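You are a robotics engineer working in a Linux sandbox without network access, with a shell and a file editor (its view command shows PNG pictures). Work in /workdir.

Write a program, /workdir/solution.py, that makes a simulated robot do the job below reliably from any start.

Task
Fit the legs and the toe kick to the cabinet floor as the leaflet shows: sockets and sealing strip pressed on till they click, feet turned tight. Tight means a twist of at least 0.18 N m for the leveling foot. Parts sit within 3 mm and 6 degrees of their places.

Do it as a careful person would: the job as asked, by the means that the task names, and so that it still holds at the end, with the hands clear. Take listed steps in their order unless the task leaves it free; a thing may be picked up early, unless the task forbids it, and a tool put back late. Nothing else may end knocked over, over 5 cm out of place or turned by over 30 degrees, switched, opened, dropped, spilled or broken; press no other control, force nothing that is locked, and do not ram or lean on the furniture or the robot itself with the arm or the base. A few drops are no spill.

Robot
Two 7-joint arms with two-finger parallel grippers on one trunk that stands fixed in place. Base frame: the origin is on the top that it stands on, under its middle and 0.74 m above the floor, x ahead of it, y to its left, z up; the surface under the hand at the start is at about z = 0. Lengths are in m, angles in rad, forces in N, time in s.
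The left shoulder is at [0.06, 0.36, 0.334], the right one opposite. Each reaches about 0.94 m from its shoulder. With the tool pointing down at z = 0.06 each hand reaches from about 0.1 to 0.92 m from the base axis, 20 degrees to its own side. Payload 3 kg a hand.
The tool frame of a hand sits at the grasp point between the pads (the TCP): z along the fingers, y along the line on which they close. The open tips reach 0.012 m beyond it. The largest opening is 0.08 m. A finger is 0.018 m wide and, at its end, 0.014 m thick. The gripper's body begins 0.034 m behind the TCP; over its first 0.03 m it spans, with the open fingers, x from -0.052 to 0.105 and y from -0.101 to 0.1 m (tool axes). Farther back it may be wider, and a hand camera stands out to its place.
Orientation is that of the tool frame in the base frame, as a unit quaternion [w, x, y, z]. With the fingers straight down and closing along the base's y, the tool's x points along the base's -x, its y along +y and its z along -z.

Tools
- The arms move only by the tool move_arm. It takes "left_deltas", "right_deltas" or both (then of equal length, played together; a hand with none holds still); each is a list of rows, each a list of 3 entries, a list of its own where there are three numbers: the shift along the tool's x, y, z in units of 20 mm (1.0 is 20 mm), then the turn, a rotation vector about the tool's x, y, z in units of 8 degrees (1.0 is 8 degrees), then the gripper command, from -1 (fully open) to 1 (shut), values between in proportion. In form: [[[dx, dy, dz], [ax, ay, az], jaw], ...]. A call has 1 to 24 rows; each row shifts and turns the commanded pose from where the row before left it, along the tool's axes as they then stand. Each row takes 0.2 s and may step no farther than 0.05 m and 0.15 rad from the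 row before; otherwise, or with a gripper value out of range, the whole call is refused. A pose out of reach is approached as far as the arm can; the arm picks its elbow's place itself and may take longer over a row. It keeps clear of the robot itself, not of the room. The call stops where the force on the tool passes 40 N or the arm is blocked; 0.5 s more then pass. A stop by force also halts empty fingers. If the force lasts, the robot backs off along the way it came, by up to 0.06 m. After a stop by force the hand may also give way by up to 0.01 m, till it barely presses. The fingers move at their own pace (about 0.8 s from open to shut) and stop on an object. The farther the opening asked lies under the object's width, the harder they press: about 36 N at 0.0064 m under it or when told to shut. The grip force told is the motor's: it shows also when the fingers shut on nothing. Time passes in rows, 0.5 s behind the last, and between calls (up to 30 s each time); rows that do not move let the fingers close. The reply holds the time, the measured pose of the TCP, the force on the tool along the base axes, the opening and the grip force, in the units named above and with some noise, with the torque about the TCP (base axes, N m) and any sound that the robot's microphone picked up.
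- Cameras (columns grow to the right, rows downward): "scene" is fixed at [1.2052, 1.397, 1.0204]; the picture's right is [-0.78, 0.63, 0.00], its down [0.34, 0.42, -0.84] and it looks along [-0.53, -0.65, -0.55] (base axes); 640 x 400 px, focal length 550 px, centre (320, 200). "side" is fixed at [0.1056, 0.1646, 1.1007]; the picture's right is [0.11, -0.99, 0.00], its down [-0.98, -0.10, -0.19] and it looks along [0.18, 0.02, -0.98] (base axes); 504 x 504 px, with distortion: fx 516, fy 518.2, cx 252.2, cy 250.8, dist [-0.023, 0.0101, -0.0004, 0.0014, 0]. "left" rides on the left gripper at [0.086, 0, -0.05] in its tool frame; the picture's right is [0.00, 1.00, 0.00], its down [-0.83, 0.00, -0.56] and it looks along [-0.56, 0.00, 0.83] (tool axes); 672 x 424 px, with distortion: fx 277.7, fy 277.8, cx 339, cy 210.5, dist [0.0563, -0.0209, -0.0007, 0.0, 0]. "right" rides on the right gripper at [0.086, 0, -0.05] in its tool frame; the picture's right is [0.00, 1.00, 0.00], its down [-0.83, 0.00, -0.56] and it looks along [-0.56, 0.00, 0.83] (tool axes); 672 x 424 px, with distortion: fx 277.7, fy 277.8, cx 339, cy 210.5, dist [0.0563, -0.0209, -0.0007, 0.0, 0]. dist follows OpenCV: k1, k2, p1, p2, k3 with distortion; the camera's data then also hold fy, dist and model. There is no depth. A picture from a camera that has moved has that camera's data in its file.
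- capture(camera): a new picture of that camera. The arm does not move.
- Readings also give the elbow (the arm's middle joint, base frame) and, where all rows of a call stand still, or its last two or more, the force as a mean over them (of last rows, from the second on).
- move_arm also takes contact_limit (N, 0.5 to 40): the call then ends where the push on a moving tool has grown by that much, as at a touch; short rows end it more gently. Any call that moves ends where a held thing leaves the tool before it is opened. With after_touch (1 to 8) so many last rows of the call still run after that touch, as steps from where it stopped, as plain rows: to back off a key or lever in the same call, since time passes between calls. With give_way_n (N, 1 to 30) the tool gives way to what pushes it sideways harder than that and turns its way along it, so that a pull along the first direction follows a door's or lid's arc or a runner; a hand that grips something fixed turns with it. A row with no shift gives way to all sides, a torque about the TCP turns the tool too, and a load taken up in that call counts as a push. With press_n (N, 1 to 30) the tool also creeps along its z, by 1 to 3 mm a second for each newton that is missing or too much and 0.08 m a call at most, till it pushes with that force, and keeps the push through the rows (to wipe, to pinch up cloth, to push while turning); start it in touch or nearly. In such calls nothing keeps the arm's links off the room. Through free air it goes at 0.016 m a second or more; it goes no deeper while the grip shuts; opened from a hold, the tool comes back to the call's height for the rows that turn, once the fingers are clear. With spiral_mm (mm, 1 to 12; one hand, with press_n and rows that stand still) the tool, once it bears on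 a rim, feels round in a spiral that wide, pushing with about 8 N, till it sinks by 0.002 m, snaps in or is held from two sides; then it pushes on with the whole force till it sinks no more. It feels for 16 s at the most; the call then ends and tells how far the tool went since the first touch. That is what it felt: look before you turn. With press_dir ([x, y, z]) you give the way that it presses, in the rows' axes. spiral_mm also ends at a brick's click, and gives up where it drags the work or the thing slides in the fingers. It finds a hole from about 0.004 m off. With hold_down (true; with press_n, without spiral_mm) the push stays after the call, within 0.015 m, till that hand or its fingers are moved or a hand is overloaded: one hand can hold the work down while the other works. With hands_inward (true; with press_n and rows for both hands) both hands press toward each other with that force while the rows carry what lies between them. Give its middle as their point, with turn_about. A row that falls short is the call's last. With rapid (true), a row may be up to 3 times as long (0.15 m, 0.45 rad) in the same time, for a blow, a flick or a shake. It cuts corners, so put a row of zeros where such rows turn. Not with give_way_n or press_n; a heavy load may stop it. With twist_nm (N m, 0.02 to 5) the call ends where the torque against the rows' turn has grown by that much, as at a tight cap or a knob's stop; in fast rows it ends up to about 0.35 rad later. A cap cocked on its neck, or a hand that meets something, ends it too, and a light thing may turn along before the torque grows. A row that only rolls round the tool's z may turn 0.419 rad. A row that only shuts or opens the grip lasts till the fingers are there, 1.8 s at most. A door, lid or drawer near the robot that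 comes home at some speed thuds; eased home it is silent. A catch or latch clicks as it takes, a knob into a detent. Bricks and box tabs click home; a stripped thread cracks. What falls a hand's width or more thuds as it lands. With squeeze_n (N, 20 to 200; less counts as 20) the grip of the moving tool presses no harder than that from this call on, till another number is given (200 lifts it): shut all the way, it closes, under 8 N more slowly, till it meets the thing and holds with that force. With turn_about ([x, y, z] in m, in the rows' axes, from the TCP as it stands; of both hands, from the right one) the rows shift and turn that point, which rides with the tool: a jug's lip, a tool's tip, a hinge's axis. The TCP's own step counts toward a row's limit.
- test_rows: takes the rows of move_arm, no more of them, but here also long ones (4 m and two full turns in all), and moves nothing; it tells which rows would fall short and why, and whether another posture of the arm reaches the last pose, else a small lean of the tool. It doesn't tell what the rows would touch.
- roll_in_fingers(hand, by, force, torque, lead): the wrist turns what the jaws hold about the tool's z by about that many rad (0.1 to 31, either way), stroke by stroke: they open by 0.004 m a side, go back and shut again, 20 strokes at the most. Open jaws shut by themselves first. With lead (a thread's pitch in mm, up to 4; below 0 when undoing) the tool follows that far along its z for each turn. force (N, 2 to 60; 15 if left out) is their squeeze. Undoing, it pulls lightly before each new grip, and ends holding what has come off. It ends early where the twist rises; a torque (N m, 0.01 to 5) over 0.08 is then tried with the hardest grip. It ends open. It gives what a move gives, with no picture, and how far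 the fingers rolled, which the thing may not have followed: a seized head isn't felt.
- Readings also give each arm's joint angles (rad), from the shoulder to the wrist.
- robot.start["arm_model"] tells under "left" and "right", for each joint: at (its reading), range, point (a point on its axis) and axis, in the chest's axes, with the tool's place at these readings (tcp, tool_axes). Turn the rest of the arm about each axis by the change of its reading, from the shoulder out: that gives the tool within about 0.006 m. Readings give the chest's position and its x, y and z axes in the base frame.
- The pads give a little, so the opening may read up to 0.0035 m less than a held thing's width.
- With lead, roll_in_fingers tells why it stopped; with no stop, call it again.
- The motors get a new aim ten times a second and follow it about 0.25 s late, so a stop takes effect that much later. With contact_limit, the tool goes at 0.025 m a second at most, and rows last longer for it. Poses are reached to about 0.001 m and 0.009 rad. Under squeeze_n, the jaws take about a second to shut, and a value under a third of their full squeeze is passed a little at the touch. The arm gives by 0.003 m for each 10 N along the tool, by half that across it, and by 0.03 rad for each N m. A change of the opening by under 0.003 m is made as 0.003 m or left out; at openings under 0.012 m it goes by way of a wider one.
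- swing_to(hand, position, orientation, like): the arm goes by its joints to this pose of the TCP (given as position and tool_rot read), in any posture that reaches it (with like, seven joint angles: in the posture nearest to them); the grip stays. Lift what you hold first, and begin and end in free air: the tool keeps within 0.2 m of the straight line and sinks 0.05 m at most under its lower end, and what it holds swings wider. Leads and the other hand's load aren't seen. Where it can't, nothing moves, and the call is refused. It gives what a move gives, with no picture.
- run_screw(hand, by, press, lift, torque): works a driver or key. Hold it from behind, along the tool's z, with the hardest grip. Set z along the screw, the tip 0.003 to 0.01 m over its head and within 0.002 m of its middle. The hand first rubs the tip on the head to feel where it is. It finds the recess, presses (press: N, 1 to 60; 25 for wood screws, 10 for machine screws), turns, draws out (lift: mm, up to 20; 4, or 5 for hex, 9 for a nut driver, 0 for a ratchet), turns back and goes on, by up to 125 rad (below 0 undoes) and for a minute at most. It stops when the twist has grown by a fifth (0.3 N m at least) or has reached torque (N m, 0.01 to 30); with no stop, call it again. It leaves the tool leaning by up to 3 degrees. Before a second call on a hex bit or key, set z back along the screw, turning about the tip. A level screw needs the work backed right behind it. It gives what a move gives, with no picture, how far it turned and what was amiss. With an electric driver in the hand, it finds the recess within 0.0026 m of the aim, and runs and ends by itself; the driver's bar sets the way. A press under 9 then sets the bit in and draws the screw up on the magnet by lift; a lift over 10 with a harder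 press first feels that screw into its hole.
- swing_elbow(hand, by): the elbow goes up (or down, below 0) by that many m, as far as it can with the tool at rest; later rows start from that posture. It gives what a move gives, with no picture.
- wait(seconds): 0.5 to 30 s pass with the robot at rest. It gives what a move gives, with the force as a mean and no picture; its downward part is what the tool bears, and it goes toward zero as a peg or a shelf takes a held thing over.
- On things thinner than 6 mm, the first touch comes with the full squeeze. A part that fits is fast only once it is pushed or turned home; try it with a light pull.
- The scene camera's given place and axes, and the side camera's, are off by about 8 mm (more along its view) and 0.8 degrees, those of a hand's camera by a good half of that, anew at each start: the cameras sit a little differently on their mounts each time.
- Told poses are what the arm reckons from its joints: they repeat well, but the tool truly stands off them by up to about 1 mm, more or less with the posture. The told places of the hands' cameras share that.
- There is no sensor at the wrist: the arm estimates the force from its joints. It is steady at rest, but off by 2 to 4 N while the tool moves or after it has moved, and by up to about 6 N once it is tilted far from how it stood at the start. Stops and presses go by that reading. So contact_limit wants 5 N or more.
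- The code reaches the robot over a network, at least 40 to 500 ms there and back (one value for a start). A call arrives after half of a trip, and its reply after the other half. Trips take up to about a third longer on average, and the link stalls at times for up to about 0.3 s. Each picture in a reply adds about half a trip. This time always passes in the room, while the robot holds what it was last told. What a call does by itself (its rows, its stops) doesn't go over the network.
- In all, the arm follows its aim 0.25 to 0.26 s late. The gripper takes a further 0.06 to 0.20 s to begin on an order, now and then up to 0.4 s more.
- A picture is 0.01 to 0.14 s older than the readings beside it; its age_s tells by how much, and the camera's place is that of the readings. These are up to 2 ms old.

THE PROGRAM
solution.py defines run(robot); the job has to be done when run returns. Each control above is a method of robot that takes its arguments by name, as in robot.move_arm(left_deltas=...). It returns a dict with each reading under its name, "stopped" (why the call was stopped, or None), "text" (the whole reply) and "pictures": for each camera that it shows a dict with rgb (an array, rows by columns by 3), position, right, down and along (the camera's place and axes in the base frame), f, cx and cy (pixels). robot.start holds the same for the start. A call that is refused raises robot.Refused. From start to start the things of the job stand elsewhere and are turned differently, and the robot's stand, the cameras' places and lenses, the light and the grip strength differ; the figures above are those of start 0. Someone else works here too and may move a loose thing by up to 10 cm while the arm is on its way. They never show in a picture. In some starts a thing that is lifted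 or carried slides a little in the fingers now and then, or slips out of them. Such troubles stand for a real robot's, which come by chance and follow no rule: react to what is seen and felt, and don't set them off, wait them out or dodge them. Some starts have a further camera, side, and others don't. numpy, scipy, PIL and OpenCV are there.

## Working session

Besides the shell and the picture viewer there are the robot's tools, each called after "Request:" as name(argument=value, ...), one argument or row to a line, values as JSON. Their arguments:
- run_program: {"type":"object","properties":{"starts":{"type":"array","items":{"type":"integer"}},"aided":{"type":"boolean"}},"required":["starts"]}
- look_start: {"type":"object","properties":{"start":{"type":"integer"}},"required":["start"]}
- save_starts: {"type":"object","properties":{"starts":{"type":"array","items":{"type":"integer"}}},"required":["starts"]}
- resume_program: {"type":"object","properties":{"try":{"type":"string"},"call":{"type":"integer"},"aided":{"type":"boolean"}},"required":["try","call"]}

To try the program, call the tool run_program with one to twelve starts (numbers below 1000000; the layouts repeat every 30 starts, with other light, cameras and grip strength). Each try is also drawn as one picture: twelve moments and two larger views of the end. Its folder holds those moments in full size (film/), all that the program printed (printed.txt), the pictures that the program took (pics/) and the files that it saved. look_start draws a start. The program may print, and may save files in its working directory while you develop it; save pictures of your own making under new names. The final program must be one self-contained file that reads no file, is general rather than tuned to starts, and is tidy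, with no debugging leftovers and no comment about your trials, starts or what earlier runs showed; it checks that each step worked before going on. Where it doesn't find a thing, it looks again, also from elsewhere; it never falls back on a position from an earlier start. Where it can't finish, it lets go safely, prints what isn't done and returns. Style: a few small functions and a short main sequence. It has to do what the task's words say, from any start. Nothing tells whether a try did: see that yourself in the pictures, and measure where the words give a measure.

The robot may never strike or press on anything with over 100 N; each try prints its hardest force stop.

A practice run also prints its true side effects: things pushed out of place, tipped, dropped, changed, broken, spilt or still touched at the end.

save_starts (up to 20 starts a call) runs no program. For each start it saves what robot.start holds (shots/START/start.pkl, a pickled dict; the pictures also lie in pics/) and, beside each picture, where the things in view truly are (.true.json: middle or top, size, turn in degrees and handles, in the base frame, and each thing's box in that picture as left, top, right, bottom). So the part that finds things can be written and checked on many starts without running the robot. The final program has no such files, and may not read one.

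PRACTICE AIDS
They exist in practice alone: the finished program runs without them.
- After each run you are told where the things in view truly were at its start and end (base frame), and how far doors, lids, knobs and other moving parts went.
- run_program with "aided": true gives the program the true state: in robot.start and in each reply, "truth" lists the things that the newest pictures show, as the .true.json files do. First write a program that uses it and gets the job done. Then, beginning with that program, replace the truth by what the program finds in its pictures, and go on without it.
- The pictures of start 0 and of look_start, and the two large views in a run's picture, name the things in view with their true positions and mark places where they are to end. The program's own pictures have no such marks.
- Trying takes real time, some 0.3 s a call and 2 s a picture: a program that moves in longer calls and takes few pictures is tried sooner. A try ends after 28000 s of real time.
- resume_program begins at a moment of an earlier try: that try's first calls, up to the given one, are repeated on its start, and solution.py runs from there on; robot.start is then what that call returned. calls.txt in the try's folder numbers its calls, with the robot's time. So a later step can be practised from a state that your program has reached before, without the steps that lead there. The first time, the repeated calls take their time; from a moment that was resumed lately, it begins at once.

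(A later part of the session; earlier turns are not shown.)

```bash
cd /workdir/dev; cat p/2see.py
```

```text
# ---- Seeing ----

GROUND = np.vstack([np.dstack(np.meshgrid(np.arange(0.05, 0.7, 0.004), np.arange(-0.3, 0.67, 0.004), [z])) for z in (0.01, 0.025, 0.04)])


def sample(layer, pixels):
    return cv2.remap(layer, pixels.astype(np.float32), None, cv2.INTER_CUBIC, borderMode=cv2.BORDER_REPLICATE).clip(0)


class Picture:
    """A hand camera's picture. Its hues, in which grey parts stand out from wood even in the shade, serve to find fallen things."""

    def __init__(self, shot, tool, mount, covers, held, hues):
        self.tool, self.eye, self.covers, self.held = tool, tool @ mount, covers, held
        self.lens = np.array([shot["f"], shot.get("fy", shot["f"])]), np.array([shot["cx"], shot["cy"]]), shot.get("dist", np.zeros(5))
        self.rgb = cv2.GaussianBlur(shot["rgb"].astype(np.float32), (0, 0), 0.7)
        self.hues = 120 * ((self.rgb + 6) / (self.rgb.mean(2, keepdims=True) + 6)) ** 2
        self.layers = [self.hues, self.rgb] if hues else [self.rgb]

    def pixels(self, points):
        focal, centre, (k1, k2, p1, p2, _) = self.lens
        seen = self.eye.inverse()(points)
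        x, y = np.clip(seen[..., :2] / np.maximum(seen[..., 2:], 1e-3), -1.5, 1.5).T
        square = x * x + y * y
        bend = 1 + k1 * square + k2 * square ** 2 + 2 * p1 * y + 2 * p2 * x
        return np.array([x * bend + p2 * square, y * bend + p1 * square]).T * focal + centre

    def holds(self, pixels):
        return (abs(pixels / self.rgb.shape[1::-1] - 0.5) < 0.49).all(-1)

    def outline(self, part, pose):
        """The part's outline as far as it is in the picture and not hidden."""
        edges = part.outline(pose.inverse()(self.eye.place))
        points = pose(edges[:, :3])
        sight = np.linspace(self.eye.place, points, 90)
        shown = self.holds(self.pixels(points)) & ((edges[:, 2] > part.sunk) | (part is self.held or pose.tilt > 15))
        for cover in self.covers:
            shown &= (cover.distance(sight).min(0) > 0.0015) | (cover.part.name == part.name)
        return edges[shown]

    def crossings(self, part, edges, pose, reach):
        """Where the picture's edges cross the part's, the normals there and how distinct they are (0 to 1)."""
        pixels = self.pixels(pose(edges[:, :3]))
        along = self.pixels(pose(edges[:, :3] + 1e-4 * edges[:, 3:])) - pixels
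        inward = along[:, ::-1] * [1, -1] / (np.linalg.norm(along, axis=1, keepdims=True) + 1e-12)
        steps = np.arange(-reach - 1, reach + 1.1, 0.5)
        colours = np.array([sample(layer, pixels[:, None] + steps[:, None] * inward[:, None]) for layer in self.layers])
        change = (colours[:, :, 2:] - colours[:, :, :-2]) / (colours.mean((2, 3), keepdims=True) + 20)
        rise = (change @ part.tint).max(0)
        if part is self.held:
            rise = np.maximum(rise, 0.4 * np.linalg.norm(change[-1], axis=2))
        before, peak, after = rise[:, :-2], rise[:, 1:-1], rise[:, 2:]
        merit = np.where((peak >= before) & (peak >= after), peak, 0) * np.exp(-0.5 * (steps[2:-2] / reach) ** 2)
        best = np.arange(len(edges)), merit.argmax(1)
        offset = steps[2:-2][best[1]] + 0.25 * (before - after)[best] / np.minimum((before + after - 2 * peak)[best], -1e-6)
        return pixels + np.clip(offset, -reach, reach)[:, None] * inward, inward, np.clip(merit[best] / 0.06, 0, 1)

    def slopes(self, part, ground):
        """How the part's tint rises along x and y on a level grid of points."""
        pixels = self.pixels(ground)
        view = cv2.GaussianBlur(sample(self.layers[0], pixels), (0, 0), 0.6)
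        slope = np.dstack([cv2.Sobel(view @ part.tint, -1, *way) / 8 / (view.mean(2) + 20) for way in ((0, 1), (1, 0))])
        return self.holds(pixels)[..., None] * slope / np.hypot(np.linalg.norm(slope, axis=2, keepdims=True), 0.05)


def peaks(scores):
    """The cells that beat all round them, the best first."""
    return sorted(np.argwhere((scores == cv2.dilate(scores, np.ones((9, 9)))) & (scores > 0)), key=lambda peak: -scores[tuple(peak)])


def search(part, pictures, middle, reach, lie, yaws):
    """The likeliest poses, within reach of a point, of a part that lies in a given way and is turned by one of the yaws."""
    up = lie.axes[2]
    edges = part.outline(up * 1000)
    edges = edges[(abs(edges[:, 3:] @ up) < 0.99) & (part.distance(edges[:, :3] + up * 0.001) > 0.0002)]
    points, inwards = lie(edges[:, :3]), np.cross(UP, edges[:, 3:] @ lie.axes.T)
    size = np.linalg.norm(points[:, :2], axis=1).max()
    grain, levels = max(0.002, size / 60), np.round(points[:, 2] / 0.004) * 0.004
    rim, half = math.ceil(size / grain) + 1, math.ceil(reach / grain)
    ticks = np.arange(-half - rim, half + rim + 1) * grain
    ground = np.dstack(np.meshgrid(ticks, ticks, [0.0], indexing="ij")) + middle
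    slopes = {z: sum(picture.slopes(part, ground + UP * z) for picture in pictures) for z in set(levels)}
    scores = np.zeros((len(yaws), 2 * half + 1, 2 * half + 1), np.float32)
    for score, turn in zip(scores, (upright(yaw=yaw) for yaw in yaws)):
        for point, inward, z in zip(turn(points), np.float32(turn(inwards)), levels):
            i, j = np.round(point[:2] / grain).astype(int) + rim
            score += slopes[z][i:i + 2 * half + 1, j:j + 2 * half + 1] @ inward[:2]
    return [upright(ground[i + rim, j + rim], yaws[scores[:, i, j].argmax()]) @ lie for i, j in peaks(scores.max(0))[:10]]


def settle(part, views, count, reaches=(6, 4, 2.5, 1.5)):
    """So many numbers with which the part's outline fits all views(numbers), pairs of picture and pose,
    and the share of the outline that is then seen in its place."""
    numbers = np.zeros(count)
    for reach in reaches:
        outlines = [picture.outline(part, pose) for picture, pose in views(numbers)]
        if sum(map(len, outlines)) < 12:
            return numbers, 0.0
        found = [picture.crossings(part, edges, pose, reach) for (picture, pose), edges in zip(views(numbers), outlines) if len(edges)]
        pixels, inward, weight = map(np.concatenate, zip(*found))

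        def misses(numbers):
            drawn = np.vstack([picture.pixels(pose(edges[:, :3])) for (picture, pose), edges in zip(views(numbers), outlines)])
            return ((drawn - pixels) * inward).sum(1)
        for _ in range(3):
            miss = misses(numbers)
            rates = np.array([misses(numbers + step) - miss for step in np.eye(count) * 1e-6]).T / 1e-6
            trust = weight / (1 + (4 * miss / reach) ** 2)
            numbers -= np.linalg.solve(rates.T * trust @ rates + 100 * np.eye(count), rates.T * trust @ miss)
    return numbers, np.mean(weight * (abs(misses(numbers)) < 1))


def fit(part, pictures, pose, free=(0, 1), frame=None, **options):
    """The pose that fits the pictures best, changed along and about the free axes of its own or another frame, and how well (0 to 1)."""
    ways, frame = np.eye(6)[[*free, *[5] * (len(part.yaws) > 1)]], frame or pose
    inner = frame.inverse() @ pose
    change, share = settle(part, lambda change: [(picture, frame.nudged(change @ ways) @ inner) for picture in pictures], len(ways), **options)
    return frame.nudged(change @ ways) @ inner, share


def sightings(part, pictures, middle, reach, free=(0, 1), least=0.55):
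    """Poses of the part near a point, the surest first."""
    found = [fit(part, pictures, pose, free) for picture in pictures for pose in search(part, [picture], middle, reach, upright(), part.yaws)]
    return [pose for pose, share in sorted(found, key=lambda pair: -pair[1]) if share > least]


def greyness(pictures, known):
    """How far each point of the GROUND stands out as grey in all the pictures that show it; known things do not count."""
    views = [(picture, picture.pixels(GROUND)) for picture in pictures]
    greys = np.sort([np.where(picture.holds(pixels), sample(picture.hues, pixels) @ (-1, 0, 1), np.inf) for picture, pixels in views], axis=0)
    counts = np.isfinite(greys[1]) & (np.min([thing.distance(GROUND) for thing in known], 0) > 0.004)
    return np.where(counts, greys[0] - np.median(greys[0, counts]), 0).clip(0)


def strays(before, now):
    """Places where the greyness has grown, the likeliest first."""
    growth = np.max(np.split((now - cv2.dilate(before, np.ones((3, 3)))).clip(0), 3), 0)
    return [GROUND[i, j] + UP * 0.015 for i, j in peaks(cv2.GaussianBlur(growth ** 2, (0, 0), 2.5))]


def mouth_first(tube, pictures):
    """The tube's pose with its z toward the open end, which looks darker than the wall."""
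    def closed(pose):
        shades = [sample(picture.rgb, picture.pixels(pose([[(0, 0, 0.075), (0, 0, 0.03)]]))).mean(2)[0]
                  for picture in pictures if pose.inverse()(picture.eye.place)[2] > 0.12]
        return np.median([end / wall for end, wall in shades] or [0.7])
    return min((tube, tube @ upright(UP * 0.075, lean=180)), key=closed)


def lying(part, pictures, point, known):
    """A part as it has fallen near a point among known things, and how well it fits."""
    def best(found, count):
        return sorted(found, key=lambda pair: -pair[1] * (Thing(part, pair[0]).room(known) > -0.004))[:count]
    rough = best([fit(part, pictures, pose, range(5)) for lie in LIES for top in (0, 0.017)
                  for pose in search(part, pictures, point * (1, 1, 0) + UP * (top - lie(part.points)[:, 2].min()), 0.04, lie, ROUND)[:2]], 5)
    (pose, share), = best(rough + [fit(part, pictures, pose, range(5), reaches=(15, 12, 9, 6, 4, 2.5, 1.5)) for pose, _ in rough], 1)
    return Thing(part, mouth_first(pose, pictures) if part is TUBE else pose, fallen=True), share
```

```bash
cd /workdir/dev; cat p/3arm.py
```

```text
# ---- Moving ----

# The left arm parks far back, as the right wrist needs the room beside its shoulder.
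PARKED = {"left": facing((-0.27, 0.83, 0.26), 125), "right": facing((0.3, -0.45, 0.35), 0)}


class Arm:
    """An arm with its camera; scene is the list of known things, which both arms share."""

    def __init__(self, robot, side, scene):
        self.robot, self.side, self.scene = robot, side, scene
        self.model = {key: np.array(value) for key, value in robot.start["arm_model"][side].items()}
        self.jaw, self.floor, self.held, self.grasp, self.goal = -1.0, None, None, None, None
        self.table, self.misses = None, 0
        self.note(robot.start)
        shot = robot.start["pictures"][side]
        camera = Pose(shot["position"], Rotation.from_matrix(np.array([shot["right"], shot["down"], shot["along"]]).T).as_matrix())
        self.aim, self.mount = self.pose, self.pose.inverse() @ camera

    def note(self, reply):
        def reading(name):
            return np.array(reply[f"{self.side}_{name}"], float)
        self.pose = Pose(reading("position"), Rotation.from_quat(np.roll(reading("tool_rot"), -1)).as_matrix())
        self.opening, self.joints, self.reply = float(reading("opening")), reading("joint angles"), reply

    def forward(self, joints):
        """The tool's pose at these joint angles, and how each joint moves it."""
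        axes, shift, lines, points = np.eye(3), np.array(self.robot.start["chest position"]), [], []
        for axis, point, angle in zip(self.model["axis"], self.model["point"], joints - self.model["at"]):
            lines.append(axes @ axis)
            points.append(axes @ point + shift)
            axes = axes @ spin(axis * angle)
            shift = points[-1] - axes @ point
        pose = Pose(axes @ self.model["tcp"] + shift, axes @ self.model["tool_axes"].T)
        return pose, np.c_[np.cross(lines, pose.place - points), 0.2 * np.array(lines)].T

    def posture(self, pose):
        """Joint angles for a pose, elbow up, and how far they stay from their ends (below 0: out of reach)."""
        low, high = self.model["range"].T
        mirror = 1 if self.side == "right" else -1
        bearing = math.atan2(*(pose.place - self.model["point"][0])[1::-1])
        roll = mirror * (bearing - math.radians(pose.yaw))
        easy, pull = np.array([mirror * bearing, 0.3, 0, 2.2, 0, 1, 0]), np.array([1, 0, 1, 0, 0.3, 0, 0]) / 1000
        found = []
        for wrist, last in ((0, (roll + 3.93) % (2 * math.pi) - 3.93), (1.5, 0), (-1.5, 0)):
            joints = easy + [0, 0, 0, 0, wrist, 0, last]
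            for _ in range(25):
                got, rates = self.forward(joints)
                crowding = np.clip(joints, low + 0.5, high - 0.5) - joints
                miss = np.r_[pose.place - got.place, 0.2 * turn_of(pose.axes @ got.axes.T), pull * (easy - joints), 0.004 * crowding]
                step = np.linalg.lstsq(np.r_[rates, np.diag(pull), np.diag(0.004 * (crowding != 0) + 0.001)], miss, rcond=None)[0]
                joints = np.clip(joints + step / max(1, abs(step).max() / 0.4), low, high)
            room = np.minimum(joints - low, high - joints).min()
            reached = np.linalg.norm(miss[:6]) < 0.001 and abs(joints[4]) < 2
            found.append((miss @ miss + (not reached), joints, room if reached else -1))
        return min(found, key=lambda option: option[0])[1:]

    def clearance(self, poses, opening, but=None):
        """How near the hand and what it holds come to the known things at these poses."""
        moving = [Thing(hand(opening), pose) for pose in poses] + [Thing(self.held.part, pose @ self.grasp) for pose in poses if self.held]
        return min(one.room(thing for thing in self.scene if thing is not but) for one in moving)

    def ended(self, reply, aim):
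        self.note(reply)
        short = "out of reach" in reply["text"]
        self.aim = self.pose if reply["stopped"] or short or aim is None else aim
        if reply["stopped"] or short:
            raise Trouble(f"the {self.side} arm stopped: {reply['stopped'] or 'out of reach'}")

    def play(self, rows, aim, **options):
        self.ended(self.robot.move_arm(**{f"{self.side}_deltas": rows}, **options), aim)

    def move(self, pose, step=0.03, **options):
        """Goes to a pose along a straight line."""
        while True:
            way = self.aim.inverse() @ pose
            turn = turn_of(way.axes)
            count = max(1, math.ceil(np.linalg.norm(way.place) / step), math.ceil(np.linalg.norm(turn) / 0.13))
            rows = [[(spin(-turn * i / count) @ way.place / count / 0.02).tolist(), (turn / count / np.radians(8)).tolist(), self.jaw]
                    for i in range(min(count, 24))]
            self.play(rows, self.aim.nudged(np.r_[way.place, turn] * len(rows) / count), **options)
            if count <= 24:
                return

    def roll(self, degrees, **options):
        """Turns the hand clockwise."""
        count = math.ceil(abs(degrees) / 20)
        aim = None if options else self.aim @ upright(yaw=degrees)
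        self.play([[[0, 0, 0], [0, 0, degrees / count / 8], self.jaw]] * count, aim, **options)

    def grip(self, width):
        self.jaw = 1 - width / 0.04
        self.move(self.aim)

    def swing(self, pose, joints):
        try:
            self.ended(self.robot.swing_to(hand=self.side, position=pose.place.tolist(), like=joints.tolist(),
                                           orientation=np.roll(Rotation.from_matrix(pose.axes).as_quat(), 1).tolist()), pose)
        except self.robot.Refused:
            self.move(pose)

    def raised(self, z):
        """The joint angles after a move straight up to this height."""
        joints = self.joints
        for _ in range(5):
            pose, rates = self.forward(joints)
            joints = joints + np.linalg.lstsq(rates, [0, 0, z - pose.z, 0, 0, 0], rcond=0.02)[0]
        return joints

    def travel(self, pose):
        """Goes up, over all known things and down to a pose; a load is carried low."""
        for height in np.arange(0.08 if self.held else 0.16 if self.scene else 0.34, 0.35, 0.02):
            start, end = (one.at(max(one.z, height)) for one in (self.aim, pose))
            first, last = self.raised(start.z), self.posture(end)[0]
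            if self.clearance([self.forward(joints)[0] for joints in np.linspace(first, last, 16)], self.opening) > 0.025:
                break
        if start.z > self.aim.z:
            self.move(start)
        if abs(last - first)[0] > 1.8:
            self.swing(self.forward((first + last) / 2)[0], (first + last) / 2)
        self.swing(end, last)
        if end.z > pose.z:
            self.move(pose)

    def park(self):
        if self.aim.away(PARKED[self.side]) > 0.01:
            self.travel(PARKED[self.side])

    def sink(self, pose, step=0.004, lag=0.002):
        """Goes down in short steps till something holds the hand up, or a little past a pose; tells how far above that it stays."""
        while self.aim.z > pose.z - 0.005 and self.pose.z - self.aim.z < lag:
            self.move(pose.at(self.aim.z - step), step=0.004)
        return self.pose.z - pose.z

    def feel(self):
        """Feels round in a spiral till the held thing sinks into the opening that it has missed."""
        self.move(self.aim.at(self.pose.z + 0.001))
        self.note(self.robot.move_arm(**{f"{self.side}_deltas": [[[0, 0, 0], [0, 0, 0], self.jaw]] * 3},
                                      press_n=10, spiral_mm=5, press_dir=(-UP @ self.aim.axes).tolist()))
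        self.aim = self.pose

    def press(self, pose):
        """Pushes down, by 30 N at the most, till it clicks near this pose."""
        clicked = False
        while not clicked and self.pose.z - self.aim.z < 0.0125 and self.pose.z > pose.z - 0.007:
            self.move(self.aim + UP * -0.002)
            clicked = "heard: snap" in self.reply["text"]
        self.move(self.aim.at(self.pose.z + 0.0005), step=0.004)
        return clicked

    def look(self, hues=False):
        shot = self.robot.capture(camera=self.side)["pictures"][self.side]
        covers = [Thing(hand(self.opening, body=False), self.pose), *(thing for thing in self.scene if thing.part is STAND)]
        if self.held:
            covers.append(Thing(self.held.part, self.pose @ self.grasp))
        return Picture(shot, self.pose, self.mount, covers, self.held and self.held.part, hues)

    def outlook(self, point, distance, yaw, lean):
        """The pose from which to see a point from so far away, or farther where something is in the hand's way."""
        poses = (facing(point, yaw, lean) @ Pose((0.42 * far - 0.086, 0, 0.05 - 0.907 * far)) for far in itertools.count(distance, 0.03))
        return next(pose for pose in poses if self.clearance([pose], self.opening) > 0.025)

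    def view(self, *outlook, hues=False):
        self.travel(self.outlook(*outlook))
        return self.look(hues)
```

```bash
cd /workdir/dev; sed -n 1,235p p/4job.py
```

```text
# ---- Finding things ----

FLOOR_VIEWS = {"left": [((0, -1.5, 0), 0.26, 0, 25), ((0, 1.5, 0), 0.24, 0, 0), ((-1, 0, 0), 0.28, 60, 20), ((0, 1, 0), 0.28, -60, 20),
                        ((1, 0, 0), 0.27, -100, 0), ((1, 0, 0), 0.27, 80, 0)],
               "right": [((0, 1.5, 0), 0.26, 0, 25), ((0, -1.5, 0), 0.24, 30, 0), ((1, 0, 0), 0.28, 90, 0), ((0, -1, 0), 0.28, -40, 20),
                         ((-1, 1, 0), 0.27, 170, 0), ((-1, 0, 0), 0.27, 80, -20)]}
LOOKOUTS = {"left": [((0.35, 0.45, 0), 0.38, 0, 22), ((0.52, 0.55, 0), 0.4, 0, 10), ((0.25, 0.58, 0), 0.32, 50, 25), ((0.42, 0.6, 0), 0.34, -60, 20)],
            "right": [((0.38, -0.08, 0), 0.36, 0, 15), ((0.38, -0.17, 0), 0.32, 90, 20), ((0.38, -0.14, 0), 0.32, -70, 20)]}
OVERVIEWS = [((0.4, 0.2, 0), 0.42, 0, 20), ((0.3, 0.15, 0), 0.4, 70, 25), ((0.4, 0.15, 0), 0.4, 180, 15)]
CLEARINGS = [(0, 0, 0), (0, 0.09, 0), (0, -0.09, 0), (-0.07, 0, 0), (0.07, 0, 0)]
STOCK = {"left": {SOCKET: 4, TUBE: 4, CLIP: 2, GRILLE: 1}, "right": {FOOT: 4, KICK: 1, STRIP: 1}}


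def find_floor(arm):
    """Finds the leaflet and the cabinet floor, and from the floor's holes how the hand's camera sits on its mount."""
    for point, yaw in (((0.42, 0.2, 0), 0), ((0.35, 0.3, 0), 40), ((0.35, 0.05, 0), -40)):
        wide = arm.view(point, 0.46, yaw, 15)
        stands = [Thing(STAND, pose) for pose in sightings(LEAFLET, [wide], (0.6, 0.15, 0), 0.3, (0, 1, 2))[:1]]
        wide.covers += stands
        floors = [pose.at(HOLES.rest) for pose in sightings(HOLES, [wide], UP * HOLES.rest + point, 0.25, (0, 1, 2), 0.75)
                  if len(wide.outline(HOLES, pose)) > 0.8 * len(HOLES.points)]
        if stands and floors:
            break
    else:
        raise Trouble("the leaflet and the cabinet floor are not to be seen")
    arm.scene[:] = [thing for thing in arm.scene if thing.part not in (STAND, BOARD)] + stands
    pictures = [wide] + [arm.view(floors[0](np.array(point) * 0.06), *view) for point, *view in FLOOR_VIEWS[arm.side]]

    def views(numbers):
        for picture in pictures:
            picture.eye = picture.tool @ arm.mount.nudged(numbers[:6])
        return [(picture, floors[0].nudged([*numbers[6:8], 0, 0, 0, numbers[8]])) for picture in pictures]
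    numbers, share = settle(HOLES, views, 9, reaches=(12, 9, 7, 5, 3, 2, 1.5))
    if share < 0.8:
        raise Trouble("the views of the cabinet floor do not agree")
    arm.floor, arm.mount = views(numbers)[0][1], arm.mount.nudged(numbers[:6])
    arm.scene.append(Thing(BOARD, arm.floor))
    stands[0].pose, _ = fit(LEAFLET, pictures, stands[0].pose.at(0), reaches=(12, 8, 5, 3, 2))


def missing(arm):
    return [part for part, number in STOCK[arm.side].items() if sum(thing.part is part for thing in arm.scene) < number]


def channels_first(kick, pictures):
    """The toe kick's pose with its y on the side of the channels, which show as light marks on the dark face."""
    face = np.array([(x * side, 6, z) for x in range(80, 120, 2) for side in (-1, 1) for z in range(30, 65, 5)]) / 1000

    def marked(pose):
        shades = [sample(picture.rgb, picture.pixels(pose(face))[None]).mean(2) for picture in pictures if pose.inverse()(picture.eye.place)[1] > 0.025]
        return max((shade.std() / shade.mean() for shade in shades), default=0.15)
    return max((kick, kick @ upright(yaw=180)), key=marked)


def inspect(arm, point):
    """Looks from all sides whether a missing part lies near a point, and enters it in the scene."""
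    arm.grip(0.08)
    outlooks = [(point, 0.22, yaw, -15) for yaw in range(0, 360, 60)]
    pictures = [arm.view(*outlook, hues=True) for outlook in outlooks if arm.posture(arm.outlook(*outlook))[1] > 0.1]
    near = [thing for thing in arm.scene if thing.distance(point) < 0.12]
    for picture in pictures:
        picture.covers += near
    found = [lying(part, pictures, point, near) for part in missing(arm) if pictures]
    arm.scene += [thing for thing, share in sorted(found, key=lambda pair: -pair[1])[:1] if share > 0.5]


def survey(arm):
    """Looks over the arm's side of the table, from other angles after a miss, and enters the loose parts in the scene."""
    arm.grip(0.08)
    turn = (0, 30, -30)[arm.misses % 3]
    pictures = [arm.view(point, distance, yaw + turn, lean) for point, distance, yaw, lean in LOOKOUTS[arm.side]]
    arm.scene[:] = [thing for thing in arm.scene if thing.fitted or thing.part not in STOCK[arm.side]]
    for part in STOCK[arm.side]:
        for pose in sightings(part, pictures, (0.4, 0.5 if arm.side == "left" else -0.1, part.rest), 0.3):
            new = part in missing(arm) and all(Thing(part, pose).gap(thing) > -0.003 for thing in arm.scene if thing.part.grips)
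            if new and abs(fit(part, pictures, pose, (0, 1, 2))[0].z - part.rest) < 0.004:
                arm.scene.append(Thing(part, channels_first(pose, pictures) if part is KICK else pose))
    if missing(arm) or arm.table is None:
        grey = greyness(pictures + [arm.view(*outlook) for outlook in OVERVIEWS], arm.scene)
        arm.table = grey if arm.table is None else arm.table
        for point in strays(arm.table, grey)[:1 + arm.misses % 3]:
            if missing(arm):
                inspect(arm, point)
    arm.misses += bool(missing(arm))


def loose(arm, part):
    return [thing for thing in arm.scene if thing.part is part and not thing.fitted]


def fitted(arm, part, near):
    return min((thing for thing in arm.scene if thing.part is part and thing.fitted), key=lambda thing: thing.pose.away(near))


# ---- Taking and placing ----

def ease(arm, pose, opening, but):
    """How well the hand can come down to a pose: above 1 with room to spare, the more so the less the arm is twisted; below 0 not at all."""
    free = arm.clearance([pose], opening, but) + 0.001 if abs(pose.axes[2, 1]) < 0.18 else -1
    if free <= 0:
        return free
    postures = [arm.posture(pose + UP * rise) for rise in (0, 0.12)]
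    room = min(min(room, 1.9 - abs(joints[4])) for joints, room in postures)
    twist = max(abs(joints[2]) + abs(joints[4]) for joints, _ in postures)
    return min(1, free / 0.003, room / 0.1) * (1 + min(free, 0.015) + min(room, 0.8) / 50 + 0.02 / (1 + twist))


def plan(arm, thing, goal):
    """Yields ways to take a thing to a goal: their ease, the thing, the grip, its pose in the tool's frame and at the goal."""
    turns = [upright(yaw=yaw) for yaw in thing.part.likes]
    for grip, width, opening in thing.part.grips:
        taking, start = max(((ease(arm, thing.pose @ turn @ grip, opening, thing), thing.pose @ turn) for turn in turns), key=lambda pair: pair[0])
        if taking > 0:
            square = facing(grip.place, 0) if thing.part is GRILLE else grip
            placing, end = max(((ease(arm, goal @ turn @ square, width + 0.01, thing), goal @ turn) for turn in turns), key=lambda pair: pair[0])
            yield min(taking, placing), thing, (start @ grip, width, opening), square.inverse(), end
            if min(taking, placing) > 1:
                return


def size_up(arm):
    find_floor(arm)
    survey(arm)
    arm.scene += [Thing(RACK, Pose(thing.pose.at(0).place, arm.floor.axes)) for part in (SOCKET, TUBE, FOOT) if part in STOCK[arm.side]
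                  for thing in loose(arm, part)]


def pick_up(arm, thing, tool, width, opening):
    arm.scene.remove(thing)
    arm.grip(opening)
    arm.travel(tool + UP * 0.07 + heading(tool.yaw) * 0.02)
    pose, share = fit(thing.part, [arm.look(thing.fallen)], thing.pose, frame=upright(thing.pose.place))
    if share < 0.35 or pose.away(thing.pose) > 0.006:
        raise Trouble(f"the {thing.part.name} is no longer where it was")
    tool = pose @ thing.pose.inverse() @ tool
    arm.move(tool + UP * 0.05)
    arm.move(tool, step=0.008, contact_limit=10)
    arm.grip(0)
    if abs(arm.opening - width + 0.001) > 0.003:
        arm.grip(opening)
        raise Trouble(f"the fingers did not close on the {thing.part.name}")
    arm.held, thing.pose = thing, arm.pose @ arm.grasp
    arm.move(arm.aim + UP * 0.03, step=0.008)


def holds(thing):
    """Yields the tool's poses in which level jaws close across a fallen thing, and the width that they hold."""
    axis = thing.pose.axes[:, 2]
    pads = np.array(list(itertools.product((-0.004, 0.004), np.arange(-0.05, 0.05, 0.0005), (-0.004, 0.002, 0.008))))
    points = [solid.middle for solid in thing.part.solids] + [thing.part.grips[0][0].place]
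    for point, turn, lean in itertools.product(points, range(0, 360, 30), (-35, -25, -15, 0, 15, 30, 45, 60)):
        tool = facing(thing.pose(point), math.degrees(math.atan2(axis[1], axis[0])) + turn, lean) @ Pose((0, 0, -0.004))
        held = pads[thing.distance(tool(pads)) < 0, 1]
        if abs(tool.axes[:, 1] @ axis) < 0.15 and len(held) and 0.015 < np.ptp(held) < 0.065:
            tool = tool @ Pose((0, (held.min() + held.max()) / 2, 0))
            if Thing(hand(round(np.ptp(held) + 0.003, 3)), tool).gap(thing) > 0:
                yield tool, np.ptp(held)


def rightings(arm, thing):
    """Yields ways to take a fallen thing and lay it on the cabinet floor: those first that leave it more upright and let it fall less."""
    options = []
    for tool, width in holds(thing):
        if ease(arm, tool, width + 0.012, thing) > 0.5:
            for lean in range(-45, 76, 15):
                down = facing((0, 0, 0), (90 if arm.side == "left" else -90) + 180 * (lean < 0), lean)
                laid = Thing(thing.part, down @ tool.inverse() @ thing.pose)
                height = max(0.001 - laid.room(), 0.004 - Thing(hand(0.08), down).room())
                options.append((laid.pose.tilt + 2000 * (height + laid.room()), tool, width, down + UP * height))
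    for _, tool, width, down in sorted(options, key=lambda option: option[0]):
        for place, turn in itertools.product(CLEARINGS, (0, 30, -30, 60, -60)):
            end = arm.floor @ upright(place, turn) @ down
            if ease(arm, end, 0.08, thing) > 1:
                yield tool, width, end


def turn_over(arm, thing):
    """Lays a thing that cannot be fitted from where it lies on the cabinet floor, nearer to upright."""
    for tool, width, end in itertools.islice(rightings(arm, thing), 1):
        arm.grasp, arm.goal = tool.inverse() @ thing.pose, None
        pick_up(arm, thing, tool, width, width + 0.012)
        arm.travel(end + UP * 0.04)
        arm.move(end, step=0.008)
        arm.grip(0.08)
        arm.held = None
        arm.move(end + UP * 0.08, step=0.01)
        return inspect(arm, end.at(0.03).place)
    raise Trouble(f"the {thing.part.name} lies where it cannot be taken")


def fetch(arm, part, goal):
    """Takes a loose part, a fallen one first, unless the hand holds it already; gives the pose in which it is to reach its goal."""
    for _ in range(5):
        if arm.held and arm.goal:
            return arm.goal
        put_back(arm)
        if missing(arm):
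            survey(arm)
        fallen = [thing for thing in loose(arm, part) if thing.fallen][:1]
        things = fallen or sorted(loose(arm, part), key=lambda thing: -thing.pose.place[0])[:2]
        plans = [option for thing in things for option in plan(arm, thing, goal) if option[0] > -0.01]
        if plans:
            _, thing, grip, arm.grasp, arm.goal = max(plans, key=lambda option: min(option[0], 1))
            pick_up(arm, thing, *grip)
        elif things:
            turn_over(arm, things[0])
        else:
            break
    raise Trouble(f"no {part.name} lies where it can be taken")


def check_grasp(arm, picture):
    """Finds how the held thing has slid or tipped in the fingers."""
    part, expected, pads = arm.held.part, arm.pose @ arm.grasp, upright(arm.pose.place, arm.pose.yaw)
    shifts = (1, 2) if part in (STRIP, TUBE) else (0, 1, 2)
    level = max((fit(part, [picture], expected + UP * slide, shifts, pads, reaches=(5, 3, 2, 2)) for slide in (0, -0.003, -0.006, 0.003)),
                key=lambda found: found[1] - 15 * found[0].away(expected))
    tipped = [fit(part, [picture], pose, (*shifts, 4), pads, reaches=(12, 8, 5, 3, 2, 2)) for pose in (expected, level[0])]
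    pose, share = max([level, *((pose, share - 0.1) for pose, share in tipped)], key=lambda found: found[1])
    if share < 0.35:
        raise Trouble(f"the {part.name} is not in the fingers as it should be")
    arm.grasp = arm.pose.inverse() @ pose


def offer(arm, goal, aside, target=None):
    """Brings the held thing near its goal and looks where the target really is; later tries aim a little beside it."""
    arm.travel(goal @ arm.grasp.inverse() + aside)
    picture = arm.look()
    check_grasp(arm, picture)
    if target:
        seen, share = fit(target.part, [picture], target.pose)
        if share < 0.3:
            raise Trouble(f"the {target.part.name} is not to be seen")
        goal = seen @ target.pose.inverse() @ goal
    return goal + next(arm.held.nudges)
```

```bash
cd /workdir/dev; sed -n 236,450p p/4job.py; cat p/5run.py
```

```text
def let_go(arm, goal, spare=0.014, done=True):
    """Leaves the held thing at its goal."""
    arm.grip(min(0.08, arm.opening + spare))
    arm.held.pose, arm.held.fitted = goal, done
    arm.scene.append(arm.held)
    arm.held = None
    arm.move(arm.aim + UP * 0.05, step=0.01)


def put_back(arm):
    """Sets down what the hand holds where it was taken from."""
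    if arm.held:
        tool = arm.held.pose @ arm.grasp.inverse()
        arm.travel(tool + UP * 0.06)
        arm.sink(tool)
        let_go(arm, arm.held.pose, 0.01, done=False)


def insert(arm, goal, target, depth):
    """Leads the held round part into the mouth of its target, which lies so far above its goal."""
    goal = offer(arm, goal, UP * (depth + 0.035) + heading((goal @ arm.grasp.inverse()).yaw) * 0.035, target)
    tool = goal @ arm.grasp.inverse()
    arm.move(tool + UP * (depth + 0.02))
    arm.move(tool + UP * (depth + 0.003), step=0.008, contact_limit=15)
    if arm.sink(tool + UP * depth, step=0.003) > -0.002:
        arm.feel()
        tool = arm.aim.at(tool.z)
    return tool @ arm.grasp, tool


# ---- The job's steps ----

def fit_socket(arm, leg):
    hole = Thing(HOLE, arm.floor @ leg)
    goal, tool = insert(arm, fetch(arm, SOCKET, hole.pose), hole, 0.012)
    if not arm.press(tool):
        raise Trouble("the socket did not click")
    let_go(arm, goal)


def fit_tube(arm, leg):
    socket = fitted(arm, SOCKET, arm.floor @ leg)
    goal, tool = insert(arm, fetch(arm, TUBE, socket.pose + UP * 0.005), socket, 0.022)
    if arm.sink(tool, lag=0.004) > 0.008:
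        raise Trouble("the tube did not go down")
    let_go(arm, goal)


def fit_clip(arm, leg):
    tube = fitted(arm, TUBE, arm.floor @ leg)
    goal, tool = insert(arm, fetch(arm, CLIP, Pose(tube.pose(UP * 0.027), arm.floor.axes)), tube, 0.048)
    if arm.sink(tool) > 0.005:
        raise Trouble("the clip did not go down")
    let_go(arm, goal, 0.01)


def set_foot(arm, leg):
    tube = Thing(TUBE, (arm.floor @ leg) + UP * 0.005)
    goal, tool = insert(arm, fetch(arm, FOOT, tube.pose + UP * 0.07), tube, 0.005)
    if arm.sink(tool, step=0.003) > 0.003:
        raise Trouble("the foot did not enter the tube")
    let_go(arm, goal)


def run_down(arm, leg):
    """Screws a foot down with the fingertips on its face."""
    foot, axis = fitted(arm, FOOT, arm.floor @ leg), arm.floor @ leg
    top = facing(axis(UP * 0.124), axis.yaw)
    arm.grip(0.026)
    arm.travel(top + UP * 0.02)
    for _ in range(10):
        arm.roll(arm.aim.yaw - top.yaw - 230)
        arm.move(facing(top.place, top.yaw + 230) + UP * 0.008)
        arm.move(arm.aim + UP * -0.011, step=0.004)
        arm.roll(220, press_n=12)
        sunk, top = top.z - arm.pose.z, top.at(arm.pose.z)
        arm.move(arm.aim + UP * 0.015)
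        arm.aim = arm.pose
        if top.z < axis.z + 0.114 and sunk < 0.001:
            foot.pose = axis + UP * 0.063
            return
    raise Trouble("the foot does not go down")


def twist(holder, turner, start):
    """Turns the foot's head, stroke by stroke, till the hand that holds the tube feels that it is tight."""
    holder.grip(0)
    for _ in range(8):
        turner.grip(0)
        if abs(holder.opening - 0.027) > 0.003 or abs(turner.opening - 0.053) > 0.003:
            raise Trouble("the hands did not close on the tube and the foot")
        slack = turner.reply[f"{holder.side}_torque"][2]
        for turn in range(8, 48, 8):
            turner.move(facing(start.place, start.yaw - turn, -15))
            if slack - turner.reply[f"{holder.side}_torque"][2] > 0.45:
                return
        turner.grip(0.07)
        turner.move(start)
    raise Trouble("the foot does not get tight")


def tighten(turner, holder, leg):
    """One hand holds the tube from the side while the other turns the foot from above."""
    yaw = holder.floor.yaw + (112 if leg in FRONT_LEGS else 68 if leg.place[1] < 0 else 75)
    out, tube = heading(yaw), facing(holder.floor(leg(UP * 0.062)), yaw, 88)
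    head = facing(turner.floor(leg(UP * 0.097)), yaw + (35 if leg is LEGS[3] else 20), -15)
    ways = {holder: [holder.floor @ facing((-0.083, 0.465, 0.2), 130, 88), tube + UP * 0.12 + out * 0.033, tube + out * 0.015, tube + out * 0.003],
            turner: [Pose(turner.floor((-0.04, -0.2, 0.23)), head.axes), head + UP * 0.075 + out * -0.06, head + UP * 0.025 + out * -0.006, head]}
    for arm in (turner, holder):
        arm.grip(0.07)
        arm.travel(ways[arm][0])
    trail = []
    try:
        for arm, way in ways.items():
            for last, pose in itertools.pairwise(way):
                trail.append((arm, last))
                arm.move(pose, step=0.03 if pose is not way[-1] else 0.005)
        twist(holder, turner, head)
    finally:
        turner.grip(0.07)
        holder.grip(0.07)
        for arm, pose in reversed(trail):
            arm.move(pose)
        holder.park()


def square_clip(arm, leg):
    """Pinches the clip's head so that it points straight ahead."""
    head = arm.floor @ leg @ facing((0.04, 0, 0.046), 0, 30)
    arm.grip(0.04)
    arm.travel(head + arm.floor.axes @ (0.045, 0, 0.07))
    arm.move(head, step=0.01, contact_limit=10)
    arm.grip(0)
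    width = arm.opening
    arm.grip(0.04)
    arm.move(head + arm.floor.axes @ (0.045, 0, 0.07))
    if abs(width - 0.016) > 0.003:
        raise Trouble("the clip's head is not where it should be")


def locate(arm, part, goal):
    """Looks from above where exactly a part of the front stands."""
    arm.grip(0.08)
    pictures = [arm.view(goal.at(0.11).place, 0.22, yaw, 25) for yaw in (180, 155)]
    pose, share = max((fit(part, pictures, goal @ Pose((slide, 0, 0))) for slide in (0, -0.004, 0.004)), key=lambda found: found[1])
    if share < 0.35 or pose.away(goal) > 0.007:
        raise Trouble(f"the {part.name} is not in its place")
    return pose


def check_kick(arm):
    fitted(arm, KICK, arm.floor).pose = locate(arm, KICK, arm.floor @ KICK_PLACE)


def fit_kick(arm):
    ahead = arm.floor.axes[:, 0]
    goal = offer(arm, fetch(arm, KICK, arm.floor @ KICK_PLACE + ahead * -0.0017), UP * 0.13)
    tool = goal @ arm.grasp.inverse()
    arm.move(tool + UP * 0.11 + ahead * 0.004)
    arm.move(tool + UP * 0.042 + ahead * 0.004, step=0.008, contact_limit=10)
    arm.move(tool + UP * 0.042, step=0.002)
    if arm.sink(tool) > 0.008:
        raise Trouble("the toe kick did not go down")
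    let_go(arm, goal + ahead * 0.0017, 0.005)


def hook(arm, goal, corner, moves):
    """Leads a corner of the held thing along steps of (outward, up, tilt), counted from where it is to end."""
    side = math.copysign(1, corner[0])
    for out, up, tilt in moves:
        pivot = goal @ Pose(corner) @ upright((out * side, 0, up), lean=tilt * side)
        arm.move(pivot @ Pose(corner).inverse() @ arm.grasp.inverse(), step=0.003 if arm.aim.away(pivot) < 0.02 else 0.008)
        if arm.pose.z - arm.aim.z > 0.002:
            raise Trouble(f"the {arm.held.part.name} caught on an edge")


def fit_grille(arm):
    kick = fitted(arm, KICK, arm.floor)
    goal = offer(arm, fetch(arm, GRILLE, kick.pose + UP * 0.041), UP * 0.085 + arm.floor.axes[:, 0] * -0.035, kick)
    hook(arm, goal, (-0.0645, 0, 0.006), [(-0.002, 0.07, 3), (-0.002, 0.054, 3), (-0.002, 0.046, 3), (-0.002, 0.041, 3), (0.0015, 0.041, 3),
                                          (0.0015, 0.039, 0), (0, 0.033, 0)])
    if arm.sink(goal @ arm.grasp.inverse()) > 0.004:
        raise Trouble("the grille did not go down")
    let_go(arm, goal, 0.008)


def fit_strip(arm):
    kick = fitted(arm, KICK, arm.floor)
    goal = offer(arm, fetch(arm, STRIP, kick.pose + UP * 0.084), UP * 0.045)
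    hook(arm, goal, (-0.153, 0, 0), [(0.002, 0.03, 2), (0.002, 0.016, 2), (0.002, 0.008, 2), (0.002, 0.005, 2), (-0.0015, 0.005, 2),
                                     (-0.0015, 0.005, 0), (0, 0.003, 0)])
    if not arm.press(goal @ arm.grasp.inverse()):
        raise Trouble("the sealing strip did not click")
    let_go(arm, goal, 0.006)


def centre_kick(arm):
    """Slides the toe kick by its strip till it stands in the middle."""
    goal = arm.floor @ KICK_PLACE + UP * 0.084
    grip, width, _ = STRIP.grips[0]
    for margin in (0.001, 0.0015, 0.002, 0.0025):
        pose = locate(arm, STRIP, goal)
        off = goal.inverse()(pose.place)[0]
        if abs(off) < margin:
            return
        arm.grip(width + 0.008)
        arm.travel(pose @ grip + UP * 0.03)
        arm.move(pose @ grip, step=0.008, contact_limit=10)
        arm.grip(0)
        arm.move(pose @ Pose((-off, 0, 0)) @ grip, step=0.002)
        arm.grip(width + 0.008)
        arm.move(arm.aim + UP * 0.03)
    raise Trouble("the toe kick does not stay in the middle")


# ---- The job ----

def attempt(arms, step, arm, *details):
    """Does a step with the other arm out of the way; after trouble, frees the hand and tries again, at times with a new grip."""
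    for count in range(1, 9):
        try:
            for other in arms:
                if other is not arm:
                    other.park()
            step(arm, *details)
            return True
        except (Trouble, arm.robot.Refused) as trouble:
            print(f"{step.__name__}: {trouble}")
        with contextlib.suppress(Trouble):
            arm.move(arm.aim + UP * 0.05, step=0.01)
        if arm.opening < 0.005:
            arm.held = None
        if count == 5:
            withdraw(arm)
    return False


def withdraw(arm):
    with contextlib.suppress(Trouble):
        put_back(arm)
        arm.park()


def steps(left, right):
    return [(size_up, right), (size_up, left),
            *((fit_socket, left, leg) for leg in LEGS),
            *((fit_tube, left, leg) for leg in LEGS),
            *((fit_clip, left, leg) for leg in FRONT_LEGS),
            *(step for leg in LEGS for step in ((set_foot, right, leg), (run_down, right, leg), (tighten, right, left, leg))),
            *((square_clip, left, leg) for leg in FRONT_LEGS),
            (fit_kick, right), (check_kick, right), (fit_grille, left), (check_kick, right), (fit_strip, right), (centre_kick, right)]


def run(robot):
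    scene = []
    arms = Arm(robot, "left", scene), Arm(robot, "right", scene)
    todo = steps(*arms)
    while todo and attempt(arms, *todo[0]):
        del todo[0]
    for arm in arms:
        withdraw(arm)
    print("Not done: " + ", ".join(step.__name__ for step, *_ in todo) if todo else "All parts are fitted.")
```

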